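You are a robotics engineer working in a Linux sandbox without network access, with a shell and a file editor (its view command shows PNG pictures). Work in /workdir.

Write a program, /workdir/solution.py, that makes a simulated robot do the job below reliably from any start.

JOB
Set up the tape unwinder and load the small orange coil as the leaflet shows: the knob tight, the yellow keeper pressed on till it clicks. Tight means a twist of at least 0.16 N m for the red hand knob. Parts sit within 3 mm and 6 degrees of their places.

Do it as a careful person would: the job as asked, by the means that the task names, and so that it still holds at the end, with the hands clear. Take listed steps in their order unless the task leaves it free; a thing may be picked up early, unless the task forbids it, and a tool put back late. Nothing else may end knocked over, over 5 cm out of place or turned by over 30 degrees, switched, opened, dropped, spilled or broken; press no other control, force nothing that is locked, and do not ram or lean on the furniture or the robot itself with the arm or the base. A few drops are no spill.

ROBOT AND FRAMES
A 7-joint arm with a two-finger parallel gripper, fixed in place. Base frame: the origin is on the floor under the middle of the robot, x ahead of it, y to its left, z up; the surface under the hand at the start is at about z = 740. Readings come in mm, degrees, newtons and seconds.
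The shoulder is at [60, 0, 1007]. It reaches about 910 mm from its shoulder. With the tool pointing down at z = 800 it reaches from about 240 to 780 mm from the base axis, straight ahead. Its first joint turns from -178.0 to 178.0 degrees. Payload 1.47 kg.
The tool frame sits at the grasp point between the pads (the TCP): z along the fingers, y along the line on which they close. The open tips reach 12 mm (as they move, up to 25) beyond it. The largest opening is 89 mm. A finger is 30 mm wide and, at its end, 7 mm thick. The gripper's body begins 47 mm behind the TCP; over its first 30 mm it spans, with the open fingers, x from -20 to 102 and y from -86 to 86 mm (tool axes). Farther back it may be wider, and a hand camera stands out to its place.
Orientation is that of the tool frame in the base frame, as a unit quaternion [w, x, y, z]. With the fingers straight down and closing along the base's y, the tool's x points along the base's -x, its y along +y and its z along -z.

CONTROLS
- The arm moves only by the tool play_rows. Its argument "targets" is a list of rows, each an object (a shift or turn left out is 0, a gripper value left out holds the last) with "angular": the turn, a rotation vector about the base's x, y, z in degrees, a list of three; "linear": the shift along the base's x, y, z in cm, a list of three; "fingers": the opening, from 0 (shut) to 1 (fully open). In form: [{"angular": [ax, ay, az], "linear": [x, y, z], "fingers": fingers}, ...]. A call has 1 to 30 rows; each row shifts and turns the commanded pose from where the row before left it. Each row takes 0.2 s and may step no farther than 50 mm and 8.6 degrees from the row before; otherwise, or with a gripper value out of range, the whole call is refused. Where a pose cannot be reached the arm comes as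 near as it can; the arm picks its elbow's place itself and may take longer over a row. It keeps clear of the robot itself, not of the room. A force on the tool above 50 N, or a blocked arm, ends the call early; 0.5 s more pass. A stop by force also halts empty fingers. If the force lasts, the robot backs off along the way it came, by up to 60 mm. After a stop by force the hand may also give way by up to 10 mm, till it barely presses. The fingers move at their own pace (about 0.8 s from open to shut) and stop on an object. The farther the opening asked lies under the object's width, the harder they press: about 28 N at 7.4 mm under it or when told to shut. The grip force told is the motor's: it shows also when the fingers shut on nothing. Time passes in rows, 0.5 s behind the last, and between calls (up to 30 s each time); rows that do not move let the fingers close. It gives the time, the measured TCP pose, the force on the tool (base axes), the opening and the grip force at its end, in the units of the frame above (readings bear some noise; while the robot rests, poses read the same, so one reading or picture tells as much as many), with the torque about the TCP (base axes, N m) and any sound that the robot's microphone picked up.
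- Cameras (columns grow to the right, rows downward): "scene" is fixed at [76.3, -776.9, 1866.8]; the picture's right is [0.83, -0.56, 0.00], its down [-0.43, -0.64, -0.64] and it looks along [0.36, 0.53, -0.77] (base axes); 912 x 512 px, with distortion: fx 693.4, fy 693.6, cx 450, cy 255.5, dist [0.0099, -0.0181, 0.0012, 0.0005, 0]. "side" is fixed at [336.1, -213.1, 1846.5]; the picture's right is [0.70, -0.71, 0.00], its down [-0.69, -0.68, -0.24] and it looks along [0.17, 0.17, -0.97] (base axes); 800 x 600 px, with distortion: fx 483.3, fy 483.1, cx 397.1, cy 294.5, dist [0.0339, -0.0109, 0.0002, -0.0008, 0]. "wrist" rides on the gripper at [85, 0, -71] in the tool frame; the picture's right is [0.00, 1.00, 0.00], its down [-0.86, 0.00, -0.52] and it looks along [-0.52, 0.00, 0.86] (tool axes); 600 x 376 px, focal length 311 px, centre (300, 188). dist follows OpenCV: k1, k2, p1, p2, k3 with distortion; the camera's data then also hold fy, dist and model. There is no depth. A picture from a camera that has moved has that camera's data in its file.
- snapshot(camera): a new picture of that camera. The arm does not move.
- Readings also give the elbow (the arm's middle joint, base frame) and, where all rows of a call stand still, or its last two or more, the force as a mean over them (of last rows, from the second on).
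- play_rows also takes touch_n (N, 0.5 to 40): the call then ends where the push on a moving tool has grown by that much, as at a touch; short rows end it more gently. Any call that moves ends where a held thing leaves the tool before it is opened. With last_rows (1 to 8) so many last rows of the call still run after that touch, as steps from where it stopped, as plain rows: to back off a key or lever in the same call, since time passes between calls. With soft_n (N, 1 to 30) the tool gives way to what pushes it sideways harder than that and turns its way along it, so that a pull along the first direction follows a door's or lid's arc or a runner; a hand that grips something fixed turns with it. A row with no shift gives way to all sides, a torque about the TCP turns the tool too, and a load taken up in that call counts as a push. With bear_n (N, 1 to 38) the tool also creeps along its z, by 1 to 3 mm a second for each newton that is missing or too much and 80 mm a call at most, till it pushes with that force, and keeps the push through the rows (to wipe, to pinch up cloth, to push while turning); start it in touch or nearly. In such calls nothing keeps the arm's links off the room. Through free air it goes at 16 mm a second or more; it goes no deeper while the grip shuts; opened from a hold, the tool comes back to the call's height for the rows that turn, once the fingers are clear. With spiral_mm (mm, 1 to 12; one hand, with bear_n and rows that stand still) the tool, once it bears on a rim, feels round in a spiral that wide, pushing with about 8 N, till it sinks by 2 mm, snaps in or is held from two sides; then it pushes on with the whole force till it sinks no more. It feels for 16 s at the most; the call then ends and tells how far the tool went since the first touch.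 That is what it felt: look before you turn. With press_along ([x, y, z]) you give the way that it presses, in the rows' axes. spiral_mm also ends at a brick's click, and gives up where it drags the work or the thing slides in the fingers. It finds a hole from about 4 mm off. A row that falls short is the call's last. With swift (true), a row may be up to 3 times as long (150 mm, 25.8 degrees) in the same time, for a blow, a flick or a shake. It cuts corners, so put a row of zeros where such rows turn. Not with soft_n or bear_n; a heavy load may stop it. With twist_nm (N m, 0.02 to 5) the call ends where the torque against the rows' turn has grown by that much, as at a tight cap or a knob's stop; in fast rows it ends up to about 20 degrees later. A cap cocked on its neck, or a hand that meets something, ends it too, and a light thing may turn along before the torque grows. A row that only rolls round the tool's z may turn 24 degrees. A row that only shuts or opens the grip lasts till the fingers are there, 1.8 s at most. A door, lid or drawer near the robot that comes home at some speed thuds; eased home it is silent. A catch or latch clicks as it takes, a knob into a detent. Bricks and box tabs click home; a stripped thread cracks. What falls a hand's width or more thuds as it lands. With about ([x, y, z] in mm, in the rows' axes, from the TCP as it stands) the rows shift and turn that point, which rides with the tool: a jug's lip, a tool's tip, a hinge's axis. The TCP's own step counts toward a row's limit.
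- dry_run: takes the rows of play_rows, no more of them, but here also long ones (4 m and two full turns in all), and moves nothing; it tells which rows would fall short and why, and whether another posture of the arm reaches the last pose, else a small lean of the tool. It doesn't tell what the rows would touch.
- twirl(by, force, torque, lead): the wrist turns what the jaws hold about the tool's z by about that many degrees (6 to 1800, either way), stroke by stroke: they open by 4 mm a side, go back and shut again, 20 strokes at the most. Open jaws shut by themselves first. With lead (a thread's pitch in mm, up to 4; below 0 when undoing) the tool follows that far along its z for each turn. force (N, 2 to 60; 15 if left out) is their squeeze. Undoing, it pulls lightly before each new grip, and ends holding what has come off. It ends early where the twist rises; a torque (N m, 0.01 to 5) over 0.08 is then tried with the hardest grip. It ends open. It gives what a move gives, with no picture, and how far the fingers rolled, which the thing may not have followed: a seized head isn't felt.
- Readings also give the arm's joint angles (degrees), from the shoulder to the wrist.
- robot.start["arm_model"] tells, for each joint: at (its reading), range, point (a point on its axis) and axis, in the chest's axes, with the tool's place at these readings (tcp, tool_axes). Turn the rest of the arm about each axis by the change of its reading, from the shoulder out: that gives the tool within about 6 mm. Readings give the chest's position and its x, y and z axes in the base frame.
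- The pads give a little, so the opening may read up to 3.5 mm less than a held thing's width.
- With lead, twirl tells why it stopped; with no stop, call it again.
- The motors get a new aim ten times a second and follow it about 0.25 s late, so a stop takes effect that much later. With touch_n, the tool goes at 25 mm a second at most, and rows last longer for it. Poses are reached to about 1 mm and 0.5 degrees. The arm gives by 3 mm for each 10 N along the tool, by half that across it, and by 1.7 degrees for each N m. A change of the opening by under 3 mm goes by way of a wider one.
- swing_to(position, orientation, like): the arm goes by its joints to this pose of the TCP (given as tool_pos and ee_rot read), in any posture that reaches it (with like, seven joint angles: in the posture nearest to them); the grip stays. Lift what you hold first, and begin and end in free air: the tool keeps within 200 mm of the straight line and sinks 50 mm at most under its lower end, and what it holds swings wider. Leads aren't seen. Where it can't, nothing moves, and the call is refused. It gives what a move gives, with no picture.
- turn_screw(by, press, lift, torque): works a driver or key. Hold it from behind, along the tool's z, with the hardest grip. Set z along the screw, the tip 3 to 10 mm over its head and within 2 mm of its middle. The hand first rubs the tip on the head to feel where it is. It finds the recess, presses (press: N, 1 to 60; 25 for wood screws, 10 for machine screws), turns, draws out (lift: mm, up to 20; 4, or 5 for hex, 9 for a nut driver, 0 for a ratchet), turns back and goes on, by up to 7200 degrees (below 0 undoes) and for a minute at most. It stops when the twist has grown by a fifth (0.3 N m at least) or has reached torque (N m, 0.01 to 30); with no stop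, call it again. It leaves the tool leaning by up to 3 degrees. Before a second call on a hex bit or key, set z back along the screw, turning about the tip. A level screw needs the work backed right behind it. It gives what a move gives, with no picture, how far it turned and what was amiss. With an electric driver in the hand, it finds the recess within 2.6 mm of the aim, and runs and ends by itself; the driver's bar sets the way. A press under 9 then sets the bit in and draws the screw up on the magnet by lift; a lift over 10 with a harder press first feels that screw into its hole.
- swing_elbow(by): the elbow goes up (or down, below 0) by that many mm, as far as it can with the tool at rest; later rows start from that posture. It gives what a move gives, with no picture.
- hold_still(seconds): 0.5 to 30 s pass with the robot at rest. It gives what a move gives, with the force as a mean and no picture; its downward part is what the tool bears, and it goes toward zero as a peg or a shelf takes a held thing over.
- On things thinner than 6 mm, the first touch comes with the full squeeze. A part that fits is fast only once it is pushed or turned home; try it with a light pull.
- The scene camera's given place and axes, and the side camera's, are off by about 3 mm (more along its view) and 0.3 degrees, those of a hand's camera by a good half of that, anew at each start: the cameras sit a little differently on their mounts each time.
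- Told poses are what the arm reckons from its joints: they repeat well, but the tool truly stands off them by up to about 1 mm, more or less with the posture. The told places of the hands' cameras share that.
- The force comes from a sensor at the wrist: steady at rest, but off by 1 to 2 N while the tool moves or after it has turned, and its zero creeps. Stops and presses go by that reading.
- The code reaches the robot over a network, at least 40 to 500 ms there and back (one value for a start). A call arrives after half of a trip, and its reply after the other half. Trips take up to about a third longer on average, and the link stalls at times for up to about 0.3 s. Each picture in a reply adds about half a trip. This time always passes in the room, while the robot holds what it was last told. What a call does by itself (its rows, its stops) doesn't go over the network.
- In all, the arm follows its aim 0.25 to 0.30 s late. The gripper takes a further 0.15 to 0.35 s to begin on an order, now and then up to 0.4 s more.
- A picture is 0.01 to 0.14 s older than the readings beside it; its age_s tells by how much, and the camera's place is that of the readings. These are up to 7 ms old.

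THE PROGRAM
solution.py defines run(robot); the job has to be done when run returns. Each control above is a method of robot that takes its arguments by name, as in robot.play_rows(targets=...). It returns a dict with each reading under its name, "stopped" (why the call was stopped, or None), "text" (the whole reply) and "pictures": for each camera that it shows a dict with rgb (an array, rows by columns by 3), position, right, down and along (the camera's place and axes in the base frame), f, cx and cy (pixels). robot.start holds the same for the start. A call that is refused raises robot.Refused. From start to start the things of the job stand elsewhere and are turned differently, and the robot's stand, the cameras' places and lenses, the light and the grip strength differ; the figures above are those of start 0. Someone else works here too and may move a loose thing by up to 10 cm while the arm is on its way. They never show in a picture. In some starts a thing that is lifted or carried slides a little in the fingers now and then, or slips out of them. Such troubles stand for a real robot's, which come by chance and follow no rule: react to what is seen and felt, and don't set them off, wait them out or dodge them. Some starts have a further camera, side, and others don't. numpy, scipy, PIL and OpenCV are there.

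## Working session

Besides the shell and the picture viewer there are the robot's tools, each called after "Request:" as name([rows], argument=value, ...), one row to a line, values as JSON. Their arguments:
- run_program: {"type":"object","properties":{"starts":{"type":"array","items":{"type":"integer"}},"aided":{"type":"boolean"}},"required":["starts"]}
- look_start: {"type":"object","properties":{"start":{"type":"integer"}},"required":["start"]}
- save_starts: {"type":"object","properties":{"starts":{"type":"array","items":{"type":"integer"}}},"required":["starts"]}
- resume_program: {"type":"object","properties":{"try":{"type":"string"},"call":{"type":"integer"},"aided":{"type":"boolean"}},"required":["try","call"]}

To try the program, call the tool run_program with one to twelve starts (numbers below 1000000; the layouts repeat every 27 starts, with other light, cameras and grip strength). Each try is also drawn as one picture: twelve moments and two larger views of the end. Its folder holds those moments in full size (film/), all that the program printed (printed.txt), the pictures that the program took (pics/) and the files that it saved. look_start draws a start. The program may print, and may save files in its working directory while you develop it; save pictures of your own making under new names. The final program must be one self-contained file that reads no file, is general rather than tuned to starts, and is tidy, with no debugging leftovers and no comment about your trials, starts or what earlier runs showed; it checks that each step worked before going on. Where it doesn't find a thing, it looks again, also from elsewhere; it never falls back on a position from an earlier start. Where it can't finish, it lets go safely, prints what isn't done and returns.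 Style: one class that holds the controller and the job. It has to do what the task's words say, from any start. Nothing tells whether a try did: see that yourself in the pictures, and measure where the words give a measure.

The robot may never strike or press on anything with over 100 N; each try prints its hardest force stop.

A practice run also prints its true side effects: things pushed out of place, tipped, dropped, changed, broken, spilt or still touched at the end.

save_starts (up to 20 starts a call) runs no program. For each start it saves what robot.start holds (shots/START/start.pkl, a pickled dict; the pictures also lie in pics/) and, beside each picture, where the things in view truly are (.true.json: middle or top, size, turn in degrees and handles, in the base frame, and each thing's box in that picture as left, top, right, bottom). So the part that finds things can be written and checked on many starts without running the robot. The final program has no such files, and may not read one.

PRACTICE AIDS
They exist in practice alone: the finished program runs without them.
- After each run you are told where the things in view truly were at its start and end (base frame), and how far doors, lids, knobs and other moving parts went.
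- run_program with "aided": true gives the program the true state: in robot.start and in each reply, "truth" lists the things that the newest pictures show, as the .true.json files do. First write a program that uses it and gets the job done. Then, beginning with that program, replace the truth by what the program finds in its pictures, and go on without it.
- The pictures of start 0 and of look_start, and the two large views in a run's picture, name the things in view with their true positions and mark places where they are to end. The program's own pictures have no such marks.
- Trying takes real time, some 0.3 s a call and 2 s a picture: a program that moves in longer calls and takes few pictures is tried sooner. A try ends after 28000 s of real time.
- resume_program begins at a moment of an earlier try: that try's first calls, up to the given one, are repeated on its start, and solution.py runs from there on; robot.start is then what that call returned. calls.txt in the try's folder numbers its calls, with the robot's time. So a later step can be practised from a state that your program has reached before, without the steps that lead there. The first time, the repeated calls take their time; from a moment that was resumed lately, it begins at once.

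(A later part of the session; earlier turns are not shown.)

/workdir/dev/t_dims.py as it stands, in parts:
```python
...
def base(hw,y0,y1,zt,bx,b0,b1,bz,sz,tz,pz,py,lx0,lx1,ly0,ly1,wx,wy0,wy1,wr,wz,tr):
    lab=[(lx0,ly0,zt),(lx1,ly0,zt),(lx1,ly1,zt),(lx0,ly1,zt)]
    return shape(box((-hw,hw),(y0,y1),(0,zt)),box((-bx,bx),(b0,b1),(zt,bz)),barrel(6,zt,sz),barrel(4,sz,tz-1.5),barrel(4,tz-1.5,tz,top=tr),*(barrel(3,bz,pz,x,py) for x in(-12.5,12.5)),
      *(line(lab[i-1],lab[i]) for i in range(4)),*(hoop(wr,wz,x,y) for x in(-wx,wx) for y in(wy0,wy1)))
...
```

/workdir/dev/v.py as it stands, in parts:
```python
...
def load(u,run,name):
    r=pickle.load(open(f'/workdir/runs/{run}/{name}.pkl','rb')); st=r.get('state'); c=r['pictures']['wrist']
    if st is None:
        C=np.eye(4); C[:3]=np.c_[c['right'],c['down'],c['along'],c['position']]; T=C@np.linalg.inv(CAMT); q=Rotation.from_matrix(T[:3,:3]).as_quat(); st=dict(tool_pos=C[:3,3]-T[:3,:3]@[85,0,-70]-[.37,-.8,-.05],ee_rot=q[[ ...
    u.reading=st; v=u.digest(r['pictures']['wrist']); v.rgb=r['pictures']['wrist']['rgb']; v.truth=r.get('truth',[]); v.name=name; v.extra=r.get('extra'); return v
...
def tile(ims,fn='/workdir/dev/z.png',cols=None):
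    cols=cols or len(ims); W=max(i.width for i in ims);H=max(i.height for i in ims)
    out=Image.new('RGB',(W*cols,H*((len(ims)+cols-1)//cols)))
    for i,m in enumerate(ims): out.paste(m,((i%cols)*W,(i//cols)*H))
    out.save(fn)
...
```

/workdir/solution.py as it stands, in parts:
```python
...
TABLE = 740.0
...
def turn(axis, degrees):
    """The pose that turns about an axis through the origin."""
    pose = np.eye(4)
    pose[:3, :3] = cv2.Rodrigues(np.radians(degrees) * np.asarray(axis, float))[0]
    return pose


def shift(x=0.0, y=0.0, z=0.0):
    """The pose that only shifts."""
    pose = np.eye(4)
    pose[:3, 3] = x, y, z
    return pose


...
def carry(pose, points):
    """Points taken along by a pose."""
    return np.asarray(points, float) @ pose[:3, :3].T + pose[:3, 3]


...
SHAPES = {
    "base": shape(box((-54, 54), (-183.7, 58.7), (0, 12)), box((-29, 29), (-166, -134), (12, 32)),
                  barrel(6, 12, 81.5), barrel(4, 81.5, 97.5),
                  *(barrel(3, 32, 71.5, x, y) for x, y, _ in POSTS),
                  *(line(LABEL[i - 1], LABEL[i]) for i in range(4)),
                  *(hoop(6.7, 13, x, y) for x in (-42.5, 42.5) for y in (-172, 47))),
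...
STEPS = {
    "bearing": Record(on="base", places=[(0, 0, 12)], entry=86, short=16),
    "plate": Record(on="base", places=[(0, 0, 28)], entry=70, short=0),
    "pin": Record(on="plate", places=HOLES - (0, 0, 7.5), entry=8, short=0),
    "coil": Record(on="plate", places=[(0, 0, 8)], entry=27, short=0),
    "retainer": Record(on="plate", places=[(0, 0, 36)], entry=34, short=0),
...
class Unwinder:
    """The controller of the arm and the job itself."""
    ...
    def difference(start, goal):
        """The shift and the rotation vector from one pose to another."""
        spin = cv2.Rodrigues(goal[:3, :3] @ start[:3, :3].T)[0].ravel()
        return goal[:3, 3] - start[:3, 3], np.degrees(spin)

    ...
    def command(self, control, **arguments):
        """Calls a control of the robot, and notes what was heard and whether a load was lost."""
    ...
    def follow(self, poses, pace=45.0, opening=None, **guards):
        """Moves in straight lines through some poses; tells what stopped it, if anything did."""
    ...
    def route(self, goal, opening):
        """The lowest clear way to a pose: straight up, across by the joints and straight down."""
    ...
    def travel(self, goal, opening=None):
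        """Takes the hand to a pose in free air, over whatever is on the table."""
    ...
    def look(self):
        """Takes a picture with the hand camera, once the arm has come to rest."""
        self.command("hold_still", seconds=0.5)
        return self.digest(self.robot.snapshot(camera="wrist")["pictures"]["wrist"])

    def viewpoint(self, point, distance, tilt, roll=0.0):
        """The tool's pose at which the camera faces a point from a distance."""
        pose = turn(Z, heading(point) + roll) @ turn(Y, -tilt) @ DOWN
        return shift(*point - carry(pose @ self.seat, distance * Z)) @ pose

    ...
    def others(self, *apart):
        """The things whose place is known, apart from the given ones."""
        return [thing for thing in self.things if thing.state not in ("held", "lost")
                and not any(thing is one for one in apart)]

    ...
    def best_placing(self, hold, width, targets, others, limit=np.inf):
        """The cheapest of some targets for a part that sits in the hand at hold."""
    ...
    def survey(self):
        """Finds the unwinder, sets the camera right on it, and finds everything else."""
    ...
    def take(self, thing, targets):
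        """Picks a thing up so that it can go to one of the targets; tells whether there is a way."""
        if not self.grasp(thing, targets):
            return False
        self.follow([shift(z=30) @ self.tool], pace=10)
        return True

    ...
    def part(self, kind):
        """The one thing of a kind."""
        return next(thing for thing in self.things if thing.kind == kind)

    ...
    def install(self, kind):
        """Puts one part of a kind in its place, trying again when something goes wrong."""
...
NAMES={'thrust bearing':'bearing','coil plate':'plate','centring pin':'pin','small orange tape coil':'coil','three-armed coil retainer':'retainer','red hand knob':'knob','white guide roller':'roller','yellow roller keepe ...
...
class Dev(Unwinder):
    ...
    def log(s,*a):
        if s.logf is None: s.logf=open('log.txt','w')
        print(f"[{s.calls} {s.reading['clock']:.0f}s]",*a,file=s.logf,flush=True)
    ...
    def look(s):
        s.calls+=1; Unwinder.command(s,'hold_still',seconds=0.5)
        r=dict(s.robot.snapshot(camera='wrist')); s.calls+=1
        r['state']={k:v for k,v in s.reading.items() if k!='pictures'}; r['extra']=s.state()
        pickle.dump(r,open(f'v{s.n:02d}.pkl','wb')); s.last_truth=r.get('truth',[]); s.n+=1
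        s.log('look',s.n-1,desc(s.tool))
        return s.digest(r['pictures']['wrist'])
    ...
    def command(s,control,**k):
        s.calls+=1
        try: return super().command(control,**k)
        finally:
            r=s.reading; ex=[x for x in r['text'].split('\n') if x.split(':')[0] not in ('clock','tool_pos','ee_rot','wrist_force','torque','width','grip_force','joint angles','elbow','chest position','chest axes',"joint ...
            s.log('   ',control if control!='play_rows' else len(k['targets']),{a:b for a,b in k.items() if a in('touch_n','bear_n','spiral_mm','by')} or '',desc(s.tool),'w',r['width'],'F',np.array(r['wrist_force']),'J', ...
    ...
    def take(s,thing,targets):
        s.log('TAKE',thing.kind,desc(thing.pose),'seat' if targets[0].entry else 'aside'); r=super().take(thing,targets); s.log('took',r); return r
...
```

```bash
cd /workdir
cat > dev/x_drop.py <<'EOF'

class Drop(Dev):
    def inspect(s, point, distance):
        radius=np.linalg.norm(point[:2]); tilt=float(np.clip(20+(radius-620)*0.13,20,52))
        side=np.cross(Z,point)/radius*0.4*distance; views=[]
        for k in (-1,0,1):
            s.travel(s.viewpoint(point+k*side,distance,tilt),89); views.append(s.look())
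        return views
    def drop(s,thing,rng):
        seats=s.seats(thing.kind)
        if not s.take(thing,seats): return
        target=s.best_placing(s.held.pose,s.held.width,seats,s.others())
        way=s.route(shift(z=target.entry+14)@target.pose@np.linalg.inv(s.held.pose),0)
        k=int(rng.integers(2,len(way)-3)); w=s.held.width; s.held=None
        rows=[];last=s.tool; mark=0
        for i,pose in enumerate(way[:k+4]):
            move,spin=s.difference(last,pose); c=int(max(np.linalg.norm(move)/45,np.linalg.norm(spin)/8))+1
            rows+=[{"linear":(move/c/10).tolist(),"angular":(spin/c).tolist()} for _ in range(c)]; last=pose
            if i==k: mark=len(rows)-1
        rows[mark]['fingers']=min(1,(w+14)/89)
        cut=max(0,len(rows)-30)
        if cut: s.command('play_rows',targets=rows[:cut])
        s.command('play_rows',targets=rows[cut:])
        thing.state='lost'; p=way[k][:3,3].copy(); p[2]=TABLE
        p[:2]*=np.clip(np.linalg.norm(p[:2]),400,800)/np.linalg.norm(p[:2])
        n0=s.n; s.inspect(p,350)
        o=[t for t in s.last_truth if NAMES.get(t['name'])==thing.kind]
        known=[carry(t.pose,SHAPES[t.kind].middle) for t in s.others() if t.kind==thing.kind]
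        o=[t for t in o if all(np.linalg.norm(np.array(t['centre'])-c)>6 for c in known)]
        if not o: s.log('DROP',thing.kind,n0,'unseen'); print('drop',thing.kind,'unseen'); return
        t=min(o,key=lambda t:np.linalg.norm(np.array(t['centre'])-p)); c=np.array(t['centre'],float)
        s.inspect(c+rng.normal(0,4,3),210+SHAPES[thing.kind].radius)
        s.log('DROP',thing.kind,n0,c.tolist(),t['tilt'],'row',k,len(way),'from',way[k][:3,3].round().tolist())
        thing.pose=shift(*c)@turn(Z,t['yaw']+90)@shift(*-SHAPES[thing.kind].middle); thing.state='loose'; thing.dropped=True
def run(robot):
    d=Drop(robot); rng=np.random.default_rng(int(abs(robot.start['pictures']['wrist']['rgb']).sum()))
    try:
        d.survey()
        order=[k for k,st in STEPS.items() for _ in st.places]; first=int(rng.choice([0,2,5,6]))
        for k in order[:first]: d.install(k)
        rest=order[first:]; rest=[k for k in rest if k not in('plate','coil')]+[k for k in rest if k in('coil',)]+[k for k in rest if k=='plate']
        for k in rest:
            th=[t for t in d.things if t.kind==k and t.state=='loose' and not getattr(t,'dropped',0)]
            if not th: continue
            if d.part('plate').state!='placed' and STEPS[k].on=='plate':
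                keep=d.part('plate').pose; seats=d.seats
                def fake(kind,keep=keep):
                    d.part('plate').pose=d.base.pose@shift(z=28); r=Unwinder.seats(d,kind); d.part('plate').pose=keep; return r
                d.seats=fake
            try: d.drop(th[0],rng)
            except RuntimeError as e:
                d.log('TROUBLE',e); th[0].dropped=True; d.held=None; d.follow([shift(z=60)@d.tool])
            d.__dict__.pop('seats',None)
    except Exception: print(traceback.format_exc()[-600:])
    d.log('END'); print('clock',d.reading['clock'],'pictures',d.n)
EOF
sh dev/build.sh dev/x_drop.py; python3 -c "import ast;ast.parse(open('solution.py').read())"; cat dev/build.sh
```

```text
1378 solution.py
cd /workdir; if [ "$1" = final ]; then cat dev/src/*.py > solution.py; else cat dev/src/*.py dev/hooks.py $1 > solution.py; fi; python3 -c "import solution" && wc -l solution.py
```

Request:
run_program(starts=[15,17,18,19,20,23], aided=true)

```text
start 15: the program ran to its end; ended at 585 s after 331 calls; force stops 0; side effects: none; picture: runs/017_start15/film.png
truly, at the start (base frame, mm): thrust bearing middle [322.0, -259.0, 748.0], turned 59.0 degrees; coil plate middle [607.0, 54.0, 758.0], turned -92.0 degrees; centring pin middle [704.0, -184.0, 757.0], turned -134.0 degrees; centring pin middle [435.0, -178.0, 757.0], turned 135.0 degrees; centring pin middle [716.0, -277.0, 757.0], turned 134.0 degrees; small orange tape coil middle [687.0, -543.0, 751.0], turned 73.0 degrees; three-armed coil retainer middle [670.0, 274.0, 749.0], turned -105.0 degrees; white guide roller middle [715.0, -386.0, 755.0], turned 30.0 degrees; white guide roller middle [479.0, -230.0, 755.0], turned -168.0 degrees; red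 hand knob middle [353.0, -133.0, 749.0], turned 0.0 degrees; yellow roller keeper middle [432.0, -316.0, 747.0], turned 116.0 degrees
truly, at the end (base frame, mm): 
drop coil unseen
clock 584.1 pictures 80

start 17: the program ran to its end; ended at 494 s after 338 calls; force stops 0; side effects: none; picture: runs/017_start17/film.png
truly, at the start (base frame, mm): thrust bearing middle [746.0, -190.0, 748.0], turned 99.0 degrees; coil plate middle [517.0, 306.0, 758.0], turned -122.0 degrees; centring pin middle [472.0, -65.0, 757.0], turned 130.0 degrees; centring pin middle [624.0, -167.0, 757.0], turned 55.0 degrees; centring pin middle [369.0, -352.0, 757.0], turned 178.0 degrees; small orange tape coil middle [724.0, -374.0, 751.0], turned 109.0 degrees; three-armed coil retainer middle [837.0, 328.0, 749.0], turned 8.0 degrees; white guide roller middle [685.0, -105.0, 755.0], turned 33.0 degrees; white guide roller middle [434.0, -382.0, 755.0], turned 8.0 degrees; red hand knob middle [435.0, 131.0, 749.0], turned 80.0 degrees; yellow roller keeper middle [536.0, -224.0, 747.0], turned 176.0 degrees
truly, at the end (base frame, mm): thrust bearing middle [693.0, -63.0, 748.0], turned 94.0 degrees; coil plate middle [571.0, 153.0, 766.0], turned 170.0 degrees; centring pin middle [569.0, 19.0, 759.0], turned 143.0 degrees; centring pin middle [645.0, -14.0, 747.0], turned -13.0 degrees; centring pin middle [466.0, -176.0, 747.0], turned -44.0 degrees; small orange tape coil middle [737.0, -273.0, 751.0], turned 109.0 degrees; three-armed coil retainer middle [837.0, 328.0, 749.0], turned 8.0 degrees; white guide roller middle [317.0, -91.0, 751.0], turned -121.0 degrees; white guide roller middle [538.0, -171.0, 769.0], turned 79.0 degrees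; red hand knob middle [464.0, 205.0, 749.0], turned 97.0 degrees; yellow roller keeper middle [548.0, -191.0, 747.0], turned -150.0 degrees
clock 493.4 pictures 92

start 18: the program ran to its end; ended at 368 s after 259 calls; force stops 0; side effects: none; picture: runs/017_start18/film.png
truly, at the start (base frame, mm): thrust bearing middle [677.0, -48.0, 748.0], turned 79.0 degrees; coil plate middle [626.0, 120.0, 758.0], turned -109.0 degrees; centring pin middle [420.0, 55.0, 757.0], turned 98.0 degrees; centring pin middle [469.0, -190.0, 757.0], turned 31.0 degrees; centring pin middle [338.0, -393.0, 757.0], turned 24.0 degrees; small orange tape coil middle [674.0, -367.0, 751.0], turned 69.0 degrees; three-armed coil retainer middle [833.0, 392.0, 749.0], turned -80.0 degrees; white guide roller middle [435.0, -457.0, 755.0], turned -118.0 degrees; white guide roller middle [681.0, -514.0, 755.0], turned 160.0 degrees; red hand knob middle [687.0, -140.0, 749.0], turned -83.0 degrees; yellow roller keeper middle [381.0, -127.0, 747.0], turned 60.0 degrees
truly, at the end (base frame, mm): thrust bearing middle [560.0, -60.0, 760.0], turned 72.0 degrees; coil plate middle [560.0, -60.0, 786.0], turned -91.0 degrees; centring pin middle [537.0, -18.0, 785.0], turned 67.0 degrees; centring pin middle [607.0, -60.0, 785.0], turned 61.0 degrees; centring pin middle [536.0, -100.0, 785.0], turned 98.0 degrees; small orange tape coil middle [700.0, -224.0, 757.0], turned 67.0 degrees; three-armed coil retainer middle [833.0, 392.0, 749.0], turned -80.0 degrees; white guide roller middle [583.0, -262.0, 751.0], turned 113.0 degrees; white guide roller middle [681.0, -514.0, 755.0], turned 160.0 degrees; red hand knob middle [778.0, -149.0, 749.0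], turned -111.0 degrees; yellow roller keeper middle [444.0, -139.0, 747.0], turned 10.0 degrees; leaflet middle [910.0, -34.0, 873.0], turned -87.0 degrees
clock 368.1 pictures 63

start 19: the program ran to its end; ended at 635 s after 381 calls; force stops 0; side effects: none; picture: runs/017_start19/film.png
truly, at the start (base frame, mm): thrust bearing middle [737.0, -63.0, 748.0], turned -72.0 degrees; coil plate middle [678.0, 180.0, 758.0], turned 62.0 degrees; centring pin middle [387.0, -187.0, 757.0], turned -62.0 degrees; centring pin middle [369.0, -123.0, 757.0], turned -84.0 degrees; centring pin middle [608.0, -407.0, 757.0], turned 13.0 degrees; small orange tape coil middle [790.0, -356.0, 751.0], turned 147.0 degrees; three-armed coil retainer middle [665.0, 458.0, 749.0], turned -151.0 degrees; white guide roller middle [454.0, 54.0, 755.0], turned -42.0 degrees; white guide roller middle [751.0, -146.0, 755.0], turned -148.0 degrees; red hand knob middle [427.0, 159.0, 749.0], turned 117.0 degrees; yellow roller keeper middle [423.0, -135.0, 747.0], turned 111.0 degrees
truly, at the end (base frame, mm): thrust bearing middle [560.0, 40.0, 760.0], turned -77.0 degrees; coil plate middle [560.0, 40.0, 786.0], turned 30.0 degrees; centring pin middle [489.0, -89.0, 747.0], turned -36.0 degrees; centring pin middle [413.0, 0.0, 747.0], turned -63.0 degrees; centring pin middle [632.0, -94.0, 747.0], turned -100.0 degrees; small orange tape coil middle [789.0, -330.0, 751.0], turned 142.0 degrees; three-armed coil retainer middle [651.0, 159.0, 749.0], turned -170.0 degrees; white guide roller middle [570.0, -2.0, 791.0], turned -49.0 degrees; white guide roller middle [741.0, -145.0, 755.0], turned -147.0 degrees; red hand knob middle [529.0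, 81.0, 785.0], turned 119.0 degrees; yellow roller keeper middle [448.0, -118.0, 751.0], turned -177.0 degrees; leaflet middle [929.0, 0.0, 873.0], turned -90.0 degrees
Trouble: the plate slipped out of the fingers
clock 634.9 pictures 99

start 20: the program ran to its end; ended at 497 s after 343 calls; force stops 0; side effects: none; picture: runs/017_start20/film.png
truly, at the start (base frame, mm): thrust bearing middle [453.0, -31.0, 748.0], turned -180.0 degrees; coil plate middle [685.0, 71.0, 758.0], turned -79.0 degrees; centring pin middle [370.0, -118.0, 757.0], turned -52.0 degrees; centring pin middle [443.0, -284.0, 757.0], turned -69.0 degrees; centring pin middle [343.0, -395.0, 757.0], turned 23.0 degrees; small orange tape coil middle [726.0, -463.0, 751.0], turned -112.0 degrees; three-armed coil retainer middle [571.0, 334.0, 749.0], turned -119.0 degrees; white guide roller middle [561.0, -412.0, 755.0], turned 160.0 degrees; white guide roller middle [504.0, -522.0, 755.0], turned 113.0 degrees; red hand knob middle [420.0, -153.0, 749.0], turned -69.0 degrees; yellow roller keeper middle [761.0, -115.0, 747.0], turned 9.0 degrees
truly, at the end (base frame, mm): thrust bearing middle [560.0, -60.0, 760.0], turned 166.0 degrees; coil plate middle [560.0, -60.0, 786.0], turned -90.0 degrees; centring pin middle [501.0, -79.0, 783.0], turned -23.0 degrees; centring pin middle [592.0, -100.0, 783.0], turned -27.0 degrees; centring pin middle [485.0, -321.0, 747.0], turned -115.0 degrees; small orange tape coil middle [737.0, -227.0, 760.0], turned -106.0 degrees; three-armed coil retainer middle [607.0, 187.0, 749.0], turned -143.0 degrees; white guide roller middle [490.0, -255.0, 751.0], turned 68.0 degrees; white guide roller middle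 [572.0, -321.0, 755.0], turned 131.0 degrees; red hand knob middle [492.0, -120.0, 785.0], turned -64.0 degrees; yellow roller keeper middle [711.0, -191.0, 747.0], turned 82.0 degrees; leaflet middle [923.0, -119.0, 873.0], turned -90.0 degrees
clock 496.6 pictures 91

start 23: the program ran to its end; ended at 514 s after 332 calls; force stops 0; side effects: none; picture: runs/017_start23/film.png
truly, at the start (base frame, mm): thrust bearing middle [681.0, -385.0, 748.0], turned -164.0 degrees; coil plate middle [475.0, 41.0, 758.0], turned 105.0 degrees; centring pin middle [387.0, -328.0, 757.0], turned -124.0 degrees; centring pin middle [559.0, -480.0, 757.0], turned -51.0 degrees; centring pin middle [425.0, -351.0, 757.0], turned -108.0 degrees; small orange tape coil middle [534.0, -689.0, 751.0], turned 176.0 degrees; three-armed coil retainer middle [623.0, 261.0, 749.0], turned 172.0 degrees; white guide roller middle [658.0, -163.0, 755.0], turned -24.0 degrees; white guide roller middle [699.0, -215.0, 755.0], turned 112.0 degrees; red hand knob middle [655.0, -80.0, 749.0], turned -66.0 degrees; yellow roller keeper middle [445.0, -250.0, 747.0], turned 122.0 degrees; leaflet middle [837.0, -106.0, 873.0], turned -89.0 degrees
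truly, at the end (base frame, mm): thrust bearing middle [560.0, -160.0, 760.0], turned -153.0 degrees; coil plate middle [560.0, -160.0, 786.0], turned 30.0 degrees; centring pin middle [537.0, -119.0, 785.0], turned -95.0 degrees; centring pin middle [537.0, -201.0, 785.0], turned 10.0 degrees; centring pin middle [607.0, -160.0, 785.0], turned -78.0 degrees; small orange tape coil middle [534.0, -689.0, 751.0], turned 176.0 degrees; three-armed coil retainer middle [623.0, -47.0, 773.0], turned 149.0 degrees; white guide roller middle [541.0, -340.0, 767.0], turned -32.0 degrees; white guide roller middle [686.0, -230.0, 751.0], turned 87.0 degrees; red hand knob middle [586.0, -130.0, 785.0], turned -60.0 degrees; yellow roller keeper middle [523.0, -270.0, 759.0], turned 58.0 degrees; leaflet middle [837.0, -106.0, 873.0], turned -89.0 degrees
clock 513.2 pictures 79
```

```bash
cd /workdir; for r in runs/017_start*; do echo "== $r"; grep "DROP\|TROUBLE\|took False" $r/log.txt | cut -c1-130; done; python3 - <<'EOF'
import pickle
r=pickle.load(open('/workdir/runs/017_start17/v90.pkl','rb'))
for t in r['truth']: print({k:v for k,v in t.items() if k not in('box',)})
EOF
```

```text
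== runs/017_start15
[195 342s] DROP retainer 37 [677.0, 57.0, 749.0] 0 row 8 19 from [659.0, 72.0, 893.0]
[224 392s] DROP knob 45 [467.0, -152.0, 785.0] 0 row 5 11 from [476.0, -153.0, 906.0]
[253 442s] DROP roller 53 [681.0, -432.0, 755.0] 180 row 2 14 from [704.0, -378.0, 875.0]
[282 492s] DROP roller 61 [305.0, -496.0, 751.0] 90 row 2 12 from [382.0, -415.0, 871.0]
[311 542s] DROP keeper 69 [356.0, -346.0, 747.0] 180 row 5 10 from [522.0, -315.0, 864.0]
[331 584s] DROP coil 77 unseen
== runs/017_start17
[65 110s] DROP bearing 13 [693.0, -63.0, 748.0] 0 row 6 15 from [689.0, -69.0, 906.0]
[94 151s] DROP pin 21 [454.0, -164.0, 747.0] 90 row 7 20 from [483.0, -258.0, 874.0]
[123 190s] DROP pin 29 [569.0, 19.0, 759.0] 90 row 2 10 from [495.0, -53.0, 900.0]
[152 227s] DROP pin 37 [645.0, -14.0, 747.0] 90 row 2 11 from [626.0, -142.0, 848.0]
[152 227s] took False
[182 266s] DROP knob 45 [470.0, 201.0, 750.0] 8 row 3 9 from [487.0, 106.0, 895.0]
[211 310s] DROP roller 53 [539.0, -204.0, 769.0] 0 row 8 14 from [535.0, -182.0, 869.0]
[241 355s] DROP roller 61 [317.0, -91.0, 751.0] 90 row 12 18 from [570.0, -111.0, 873.0]
[278 407s] DROP keeper 70 [548.0, -191.0, 747.0] 0 row 6 19 from [548.0, -193.0, 861.0]
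[308 449s] DROP coil 78 [737.0, -273.0, 751.0] 0 row 4 20 from [690.0, -256.0, 894.0]
[338 493s] DROP plate 86 [571.0, 153.0, 766.0] 5 row 8 14 from [561.0, 107.0, 896.0]
== runs/017_start18
[143 209s] took False
[172 248s] DROP knob 33 [759.0, -173.0, 749.0] 0 row 3 11 from [662.0, -114.0, 893.0]
[201 289s] DROP roller 41 [592.0, -265.0, 751.0] 90 row 10 14 from [567.0, -227.0, 870.0]
[201 289s] took False
[230 327s] DROP keeper 49 [444.0, -139.0, 747.0] 0 row 2 12 from [400.0, -133.0, 869.0]
[259 368s] DROP coil 57 [700.0, -224.0, 757.0] 4 row 5 16 from [690.0, -211.0, 893.0]
== runs/017_start19
[88 163s] TROUBLE the plate slipped out of the fingers
[145 251s] DROP pin 28 [413.0, 0.0, 747.0] 90 row 5 11 from [475.0, -68.0, 855.0]
[175 297s] DROP pin 36 [489.0, -89.0, 747.0] 90 row 5 12 from [475.0, -112.0, 851.0]
[204 348s] DROP pin 44 [632.0, -94.0, 747.0] 90 row 10 18 from [604.0, -115.0, 857.0]
[233 397s] DROP retainer 52 [651.0, 159.0, 749.0] 0 row 10 19 from [641.0, 196.0, 908.0]
[265 447s] DROP knob 61 [529.0, 81.0, 785.0] 0 row 5 10 from [526.0, 88.0, 893.0]
[294 493s] DROP roller 69 [741.0, -145.0, 755.0] 0 row 2 15 from [743.0, -143.0, 875.0]
[323 540s] DROP roller 77 [570.0, -2.0, 791.0] 0 row 10 18 from [573.0, 16.0, 895.0]
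[352 585s] DROP keeper 85 [448.0, -118.0, 751.0] 90 row 3 9 from [479.0, -131.0, 869.0]
[381 635s] DROP coil 93 [789.0, -330.0, 751.0] 0 row 3 26 from [778.0, -269.0, 892.0]
== runs/017_start20
[110 165s] DROP pin 21 [501.0, -80.0, 783.0] 90 row 5 12 from [493.0, -102.0, 916.0]
[139 206s] DROP pin 29 [592.0, -100.0, 783.0] 90 row 7 13 from [572.0, -139.0, 874.0]
[168 250s] DROP pin 37 [485.0, -321.0, 747.0] 90 row 8 19 from [495.0, -278.0, 873.0]
[198 293s] DROP retainer 45 [607.0, 187.0, 749.0] 0 row 6 18 from [592.0, 216.0, 892.0]
[227 334s] DROP knob 53 [492.0, -120.0, 785.0] 0 row 4 10 from [494.0, -119.0, 895.0]
[256 375s] DROP roller 61 [572.0, -321.0, 755.0] 0 row 8 15 from [573.0, -323.0, 873.0]
[285 414s] DROP roller 69 [490.0, -255.0, 751.0] 90 row 7 11 from [575.0, -236.0, 870.0]
[314 456s] DROP keeper 77 [711.0, -195.0, 747.0] 180 row 16 23 from [593.0, -211.0, 868.0]
[343 497s] DROP coil 85 [737.0, -227.0, 760.0] 6 row 9 21 from [702.0, -172.0, 919.0]
== runs/017_start23
[216 341s] DROP retainer 41 [623.0, -47.0, 774.0] 23 row 15 19 from [568.0, -148.0, 890.0]
[245 383s] DROP knob 49 [586.0, -130.0, 785.0] 0 row 6 11 from [593.0, -118.0, 890.0]
[274 426s] DROP roller 57 [686.0, -230.0, 751.0] 90 row 3 15 from [685.0, -231.0, 871.0]
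[303 470s] DROP roller 65 [541.0, -340.0, 767.0] 0 row 8 13 from [540.0, -342.0, 870.0]
[332 513s] DROP keeper 73 [523.0, -270.0, 759.0] 0 row 6 10 from [546.0, -303.0, 865.0]
[332 513s] took False
{'name': 'thrust bearing', 'centre': [693.0, -63.0, 748.0], 'size': [42.0, 42.0, 16.0], 'yaw': 94.0, 'tilt': 0, 'foot_top_z': [740.0, 756.0]}
{'name': 'coil plate', 'centre': [571.0, 153.0, 766.0], 'size': [199.0, 200.0, 36.0], 'yaw': 170.0, 'tilt': 5, 'foot_top_z': [739.0, 793.0]}
{'name': 'centring pin', 'centre': [569.0, 19.0, 759.0], 'size': [14.0, 14.0, 34.0], 'yaw': 143.0, 'tilt': 90, 'foot_top_z': [752.0, 766.0]}
{'name': 'centring pin', 'centre': [645.0, -14.0, 747.0], 'size': [14.0, 14.0, 34.0], 'yaw': -13.0, 'tilt': 90, 'foot_top_z': [739.0, 755.0]}
{'name': 'centring pin', 'centre': [466.0, -176.0, 747.0], 'size': [14.0, 14.0, 34.0], 'yaw': -44.0, 'tilt': 90, 'foot_top_z': [738.0, 757.0]}
{'name': 'small orange tape coil', 'centre': [737.0, -273.0, 751.0], 'size': [174.0, 174.0, 22.0], 'yaw': 109.0, 'tilt': 0, 'foot_top_z': [740.0, 762.0]}
{'name': 'three-armed coil retainer', 'centre': [837.0, 328.0, 749.0], 'size': [151.0, 131.0, 18.0], 'yaw': 8.0, 'tilt': 0, 'foot_top_z': [740.0, 758.0]}
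{'name': 'white guide roller', 'centre': [317.0, -91.0, 751.0], 'size': [24.0, 24.0, 30.0], 'yaw': -121.0, 'tilt': 90, 'foot_top_z': [735.0, 767.0]}
{'name': 'white guide roller', 'centre': [538.0, -171.0, 769.0], 'size': [24.0, 24.0, 30.0], 'yaw': 79.0, 'tilt': 0, 'foot_top_z': [754.0, 784.0]}
{'name': 'red hand knob', 'centre': [464.0, 205.0, 749.0], 'size': [37.0, 37.0, 18.0], 'yaw': 97.0, 'tilt': 0, 'foot_top_z': [740.0, 758.0]}
{'name': 'yellow roller keeper', 'centre': [548.0, -191.0, 747.0], 'size': [22.0, 52.0, 14.0], 'yaw': -150.0, 'tilt': 0, 'foot_top_z': [740.0, 754.0]}
{'name': 'leaflet', 'centre': [929.0, 0.0, 873.0], 'size': [420.0, 193.0, 265.0], 'yaw': -90.0, 'tilt': 0, 'foot_top_z': [740.0, 1005.0]}
```

```bash
cd /workdir; tail -12 runs/017_start15/log.txt | cut -c1-170; cat > dev/t_show.py <<'EOF'
from v import *
ims=[]
for a in sys.argv[1:]:
    run,n=a.split(':'); r=pickle.load(open(glob.glob(f'/workdir/runs/{run}')[0]+f'/v{int(n):02d}.pkl','rb'))
    ims.append(Image.fromarray(r['pictures']['wrist']['rgb']))
tile(ims,cols=2 if len(ims)<5 else 3)
EOF
cd dev; python3 t_show.py 017_start15:78 017_start23:45 017_start20:89 017_start17:90
```

```text
[320 560s]   fit coil (4, 4, 0, 0, 0, 0) (686.5,-542.3,740.0) y117 t0.0 d [-1.1  0.1 -0. ] score 0.61 shown 0.38 est-true [ 0.5  0.7 -0. ] tilt 0 
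[321 564s]     4  (618.1,-552.3,800.2) y-78 t19.9 w 32.8 F [ 0.   0.  -4.4] J [-37  72 -12  38   0  55  39] 
[321 564s] took True
[322 568s]     18  (534.7,-242.8,905.3) y-68 t19.8 w 46.4 F [ 0.   0.1 -0.1] J [-10   8 -14 123 -21  38  60] 
[323 574s]     16  (495.4,-441.3,988.0) y-42 t24.9 w 88.8 F [ 0.  -0.1  0. ] J [-33  12 -14 108   8  36  -9] 
[325 575s] look 77 (495.3,-441.3,987.7) y-42 t24.9
[326 578s]     8  (563.3,-322.2,988.2) y-30 t24.9 w 88.8 F [ 0.1 -0.6 -0.1] J [-25   8  -8 113   5  34  -7] 
[328 580s] look 78 (563.3,-322.4,988.2) y-30 t24.9
[329 583s]     8  (632.8,-201.5,988.7) y-18 t24.9 w 88.8 F [ 0.2 -0.5  0.2] J [-17   9  -2 111   1  34  -3] 
[331 584s] look 79 (632.7,-201.7,988.7) y-18 t24.9
[331 584s] DROP coil 77 unseen
[331 584s] END
```

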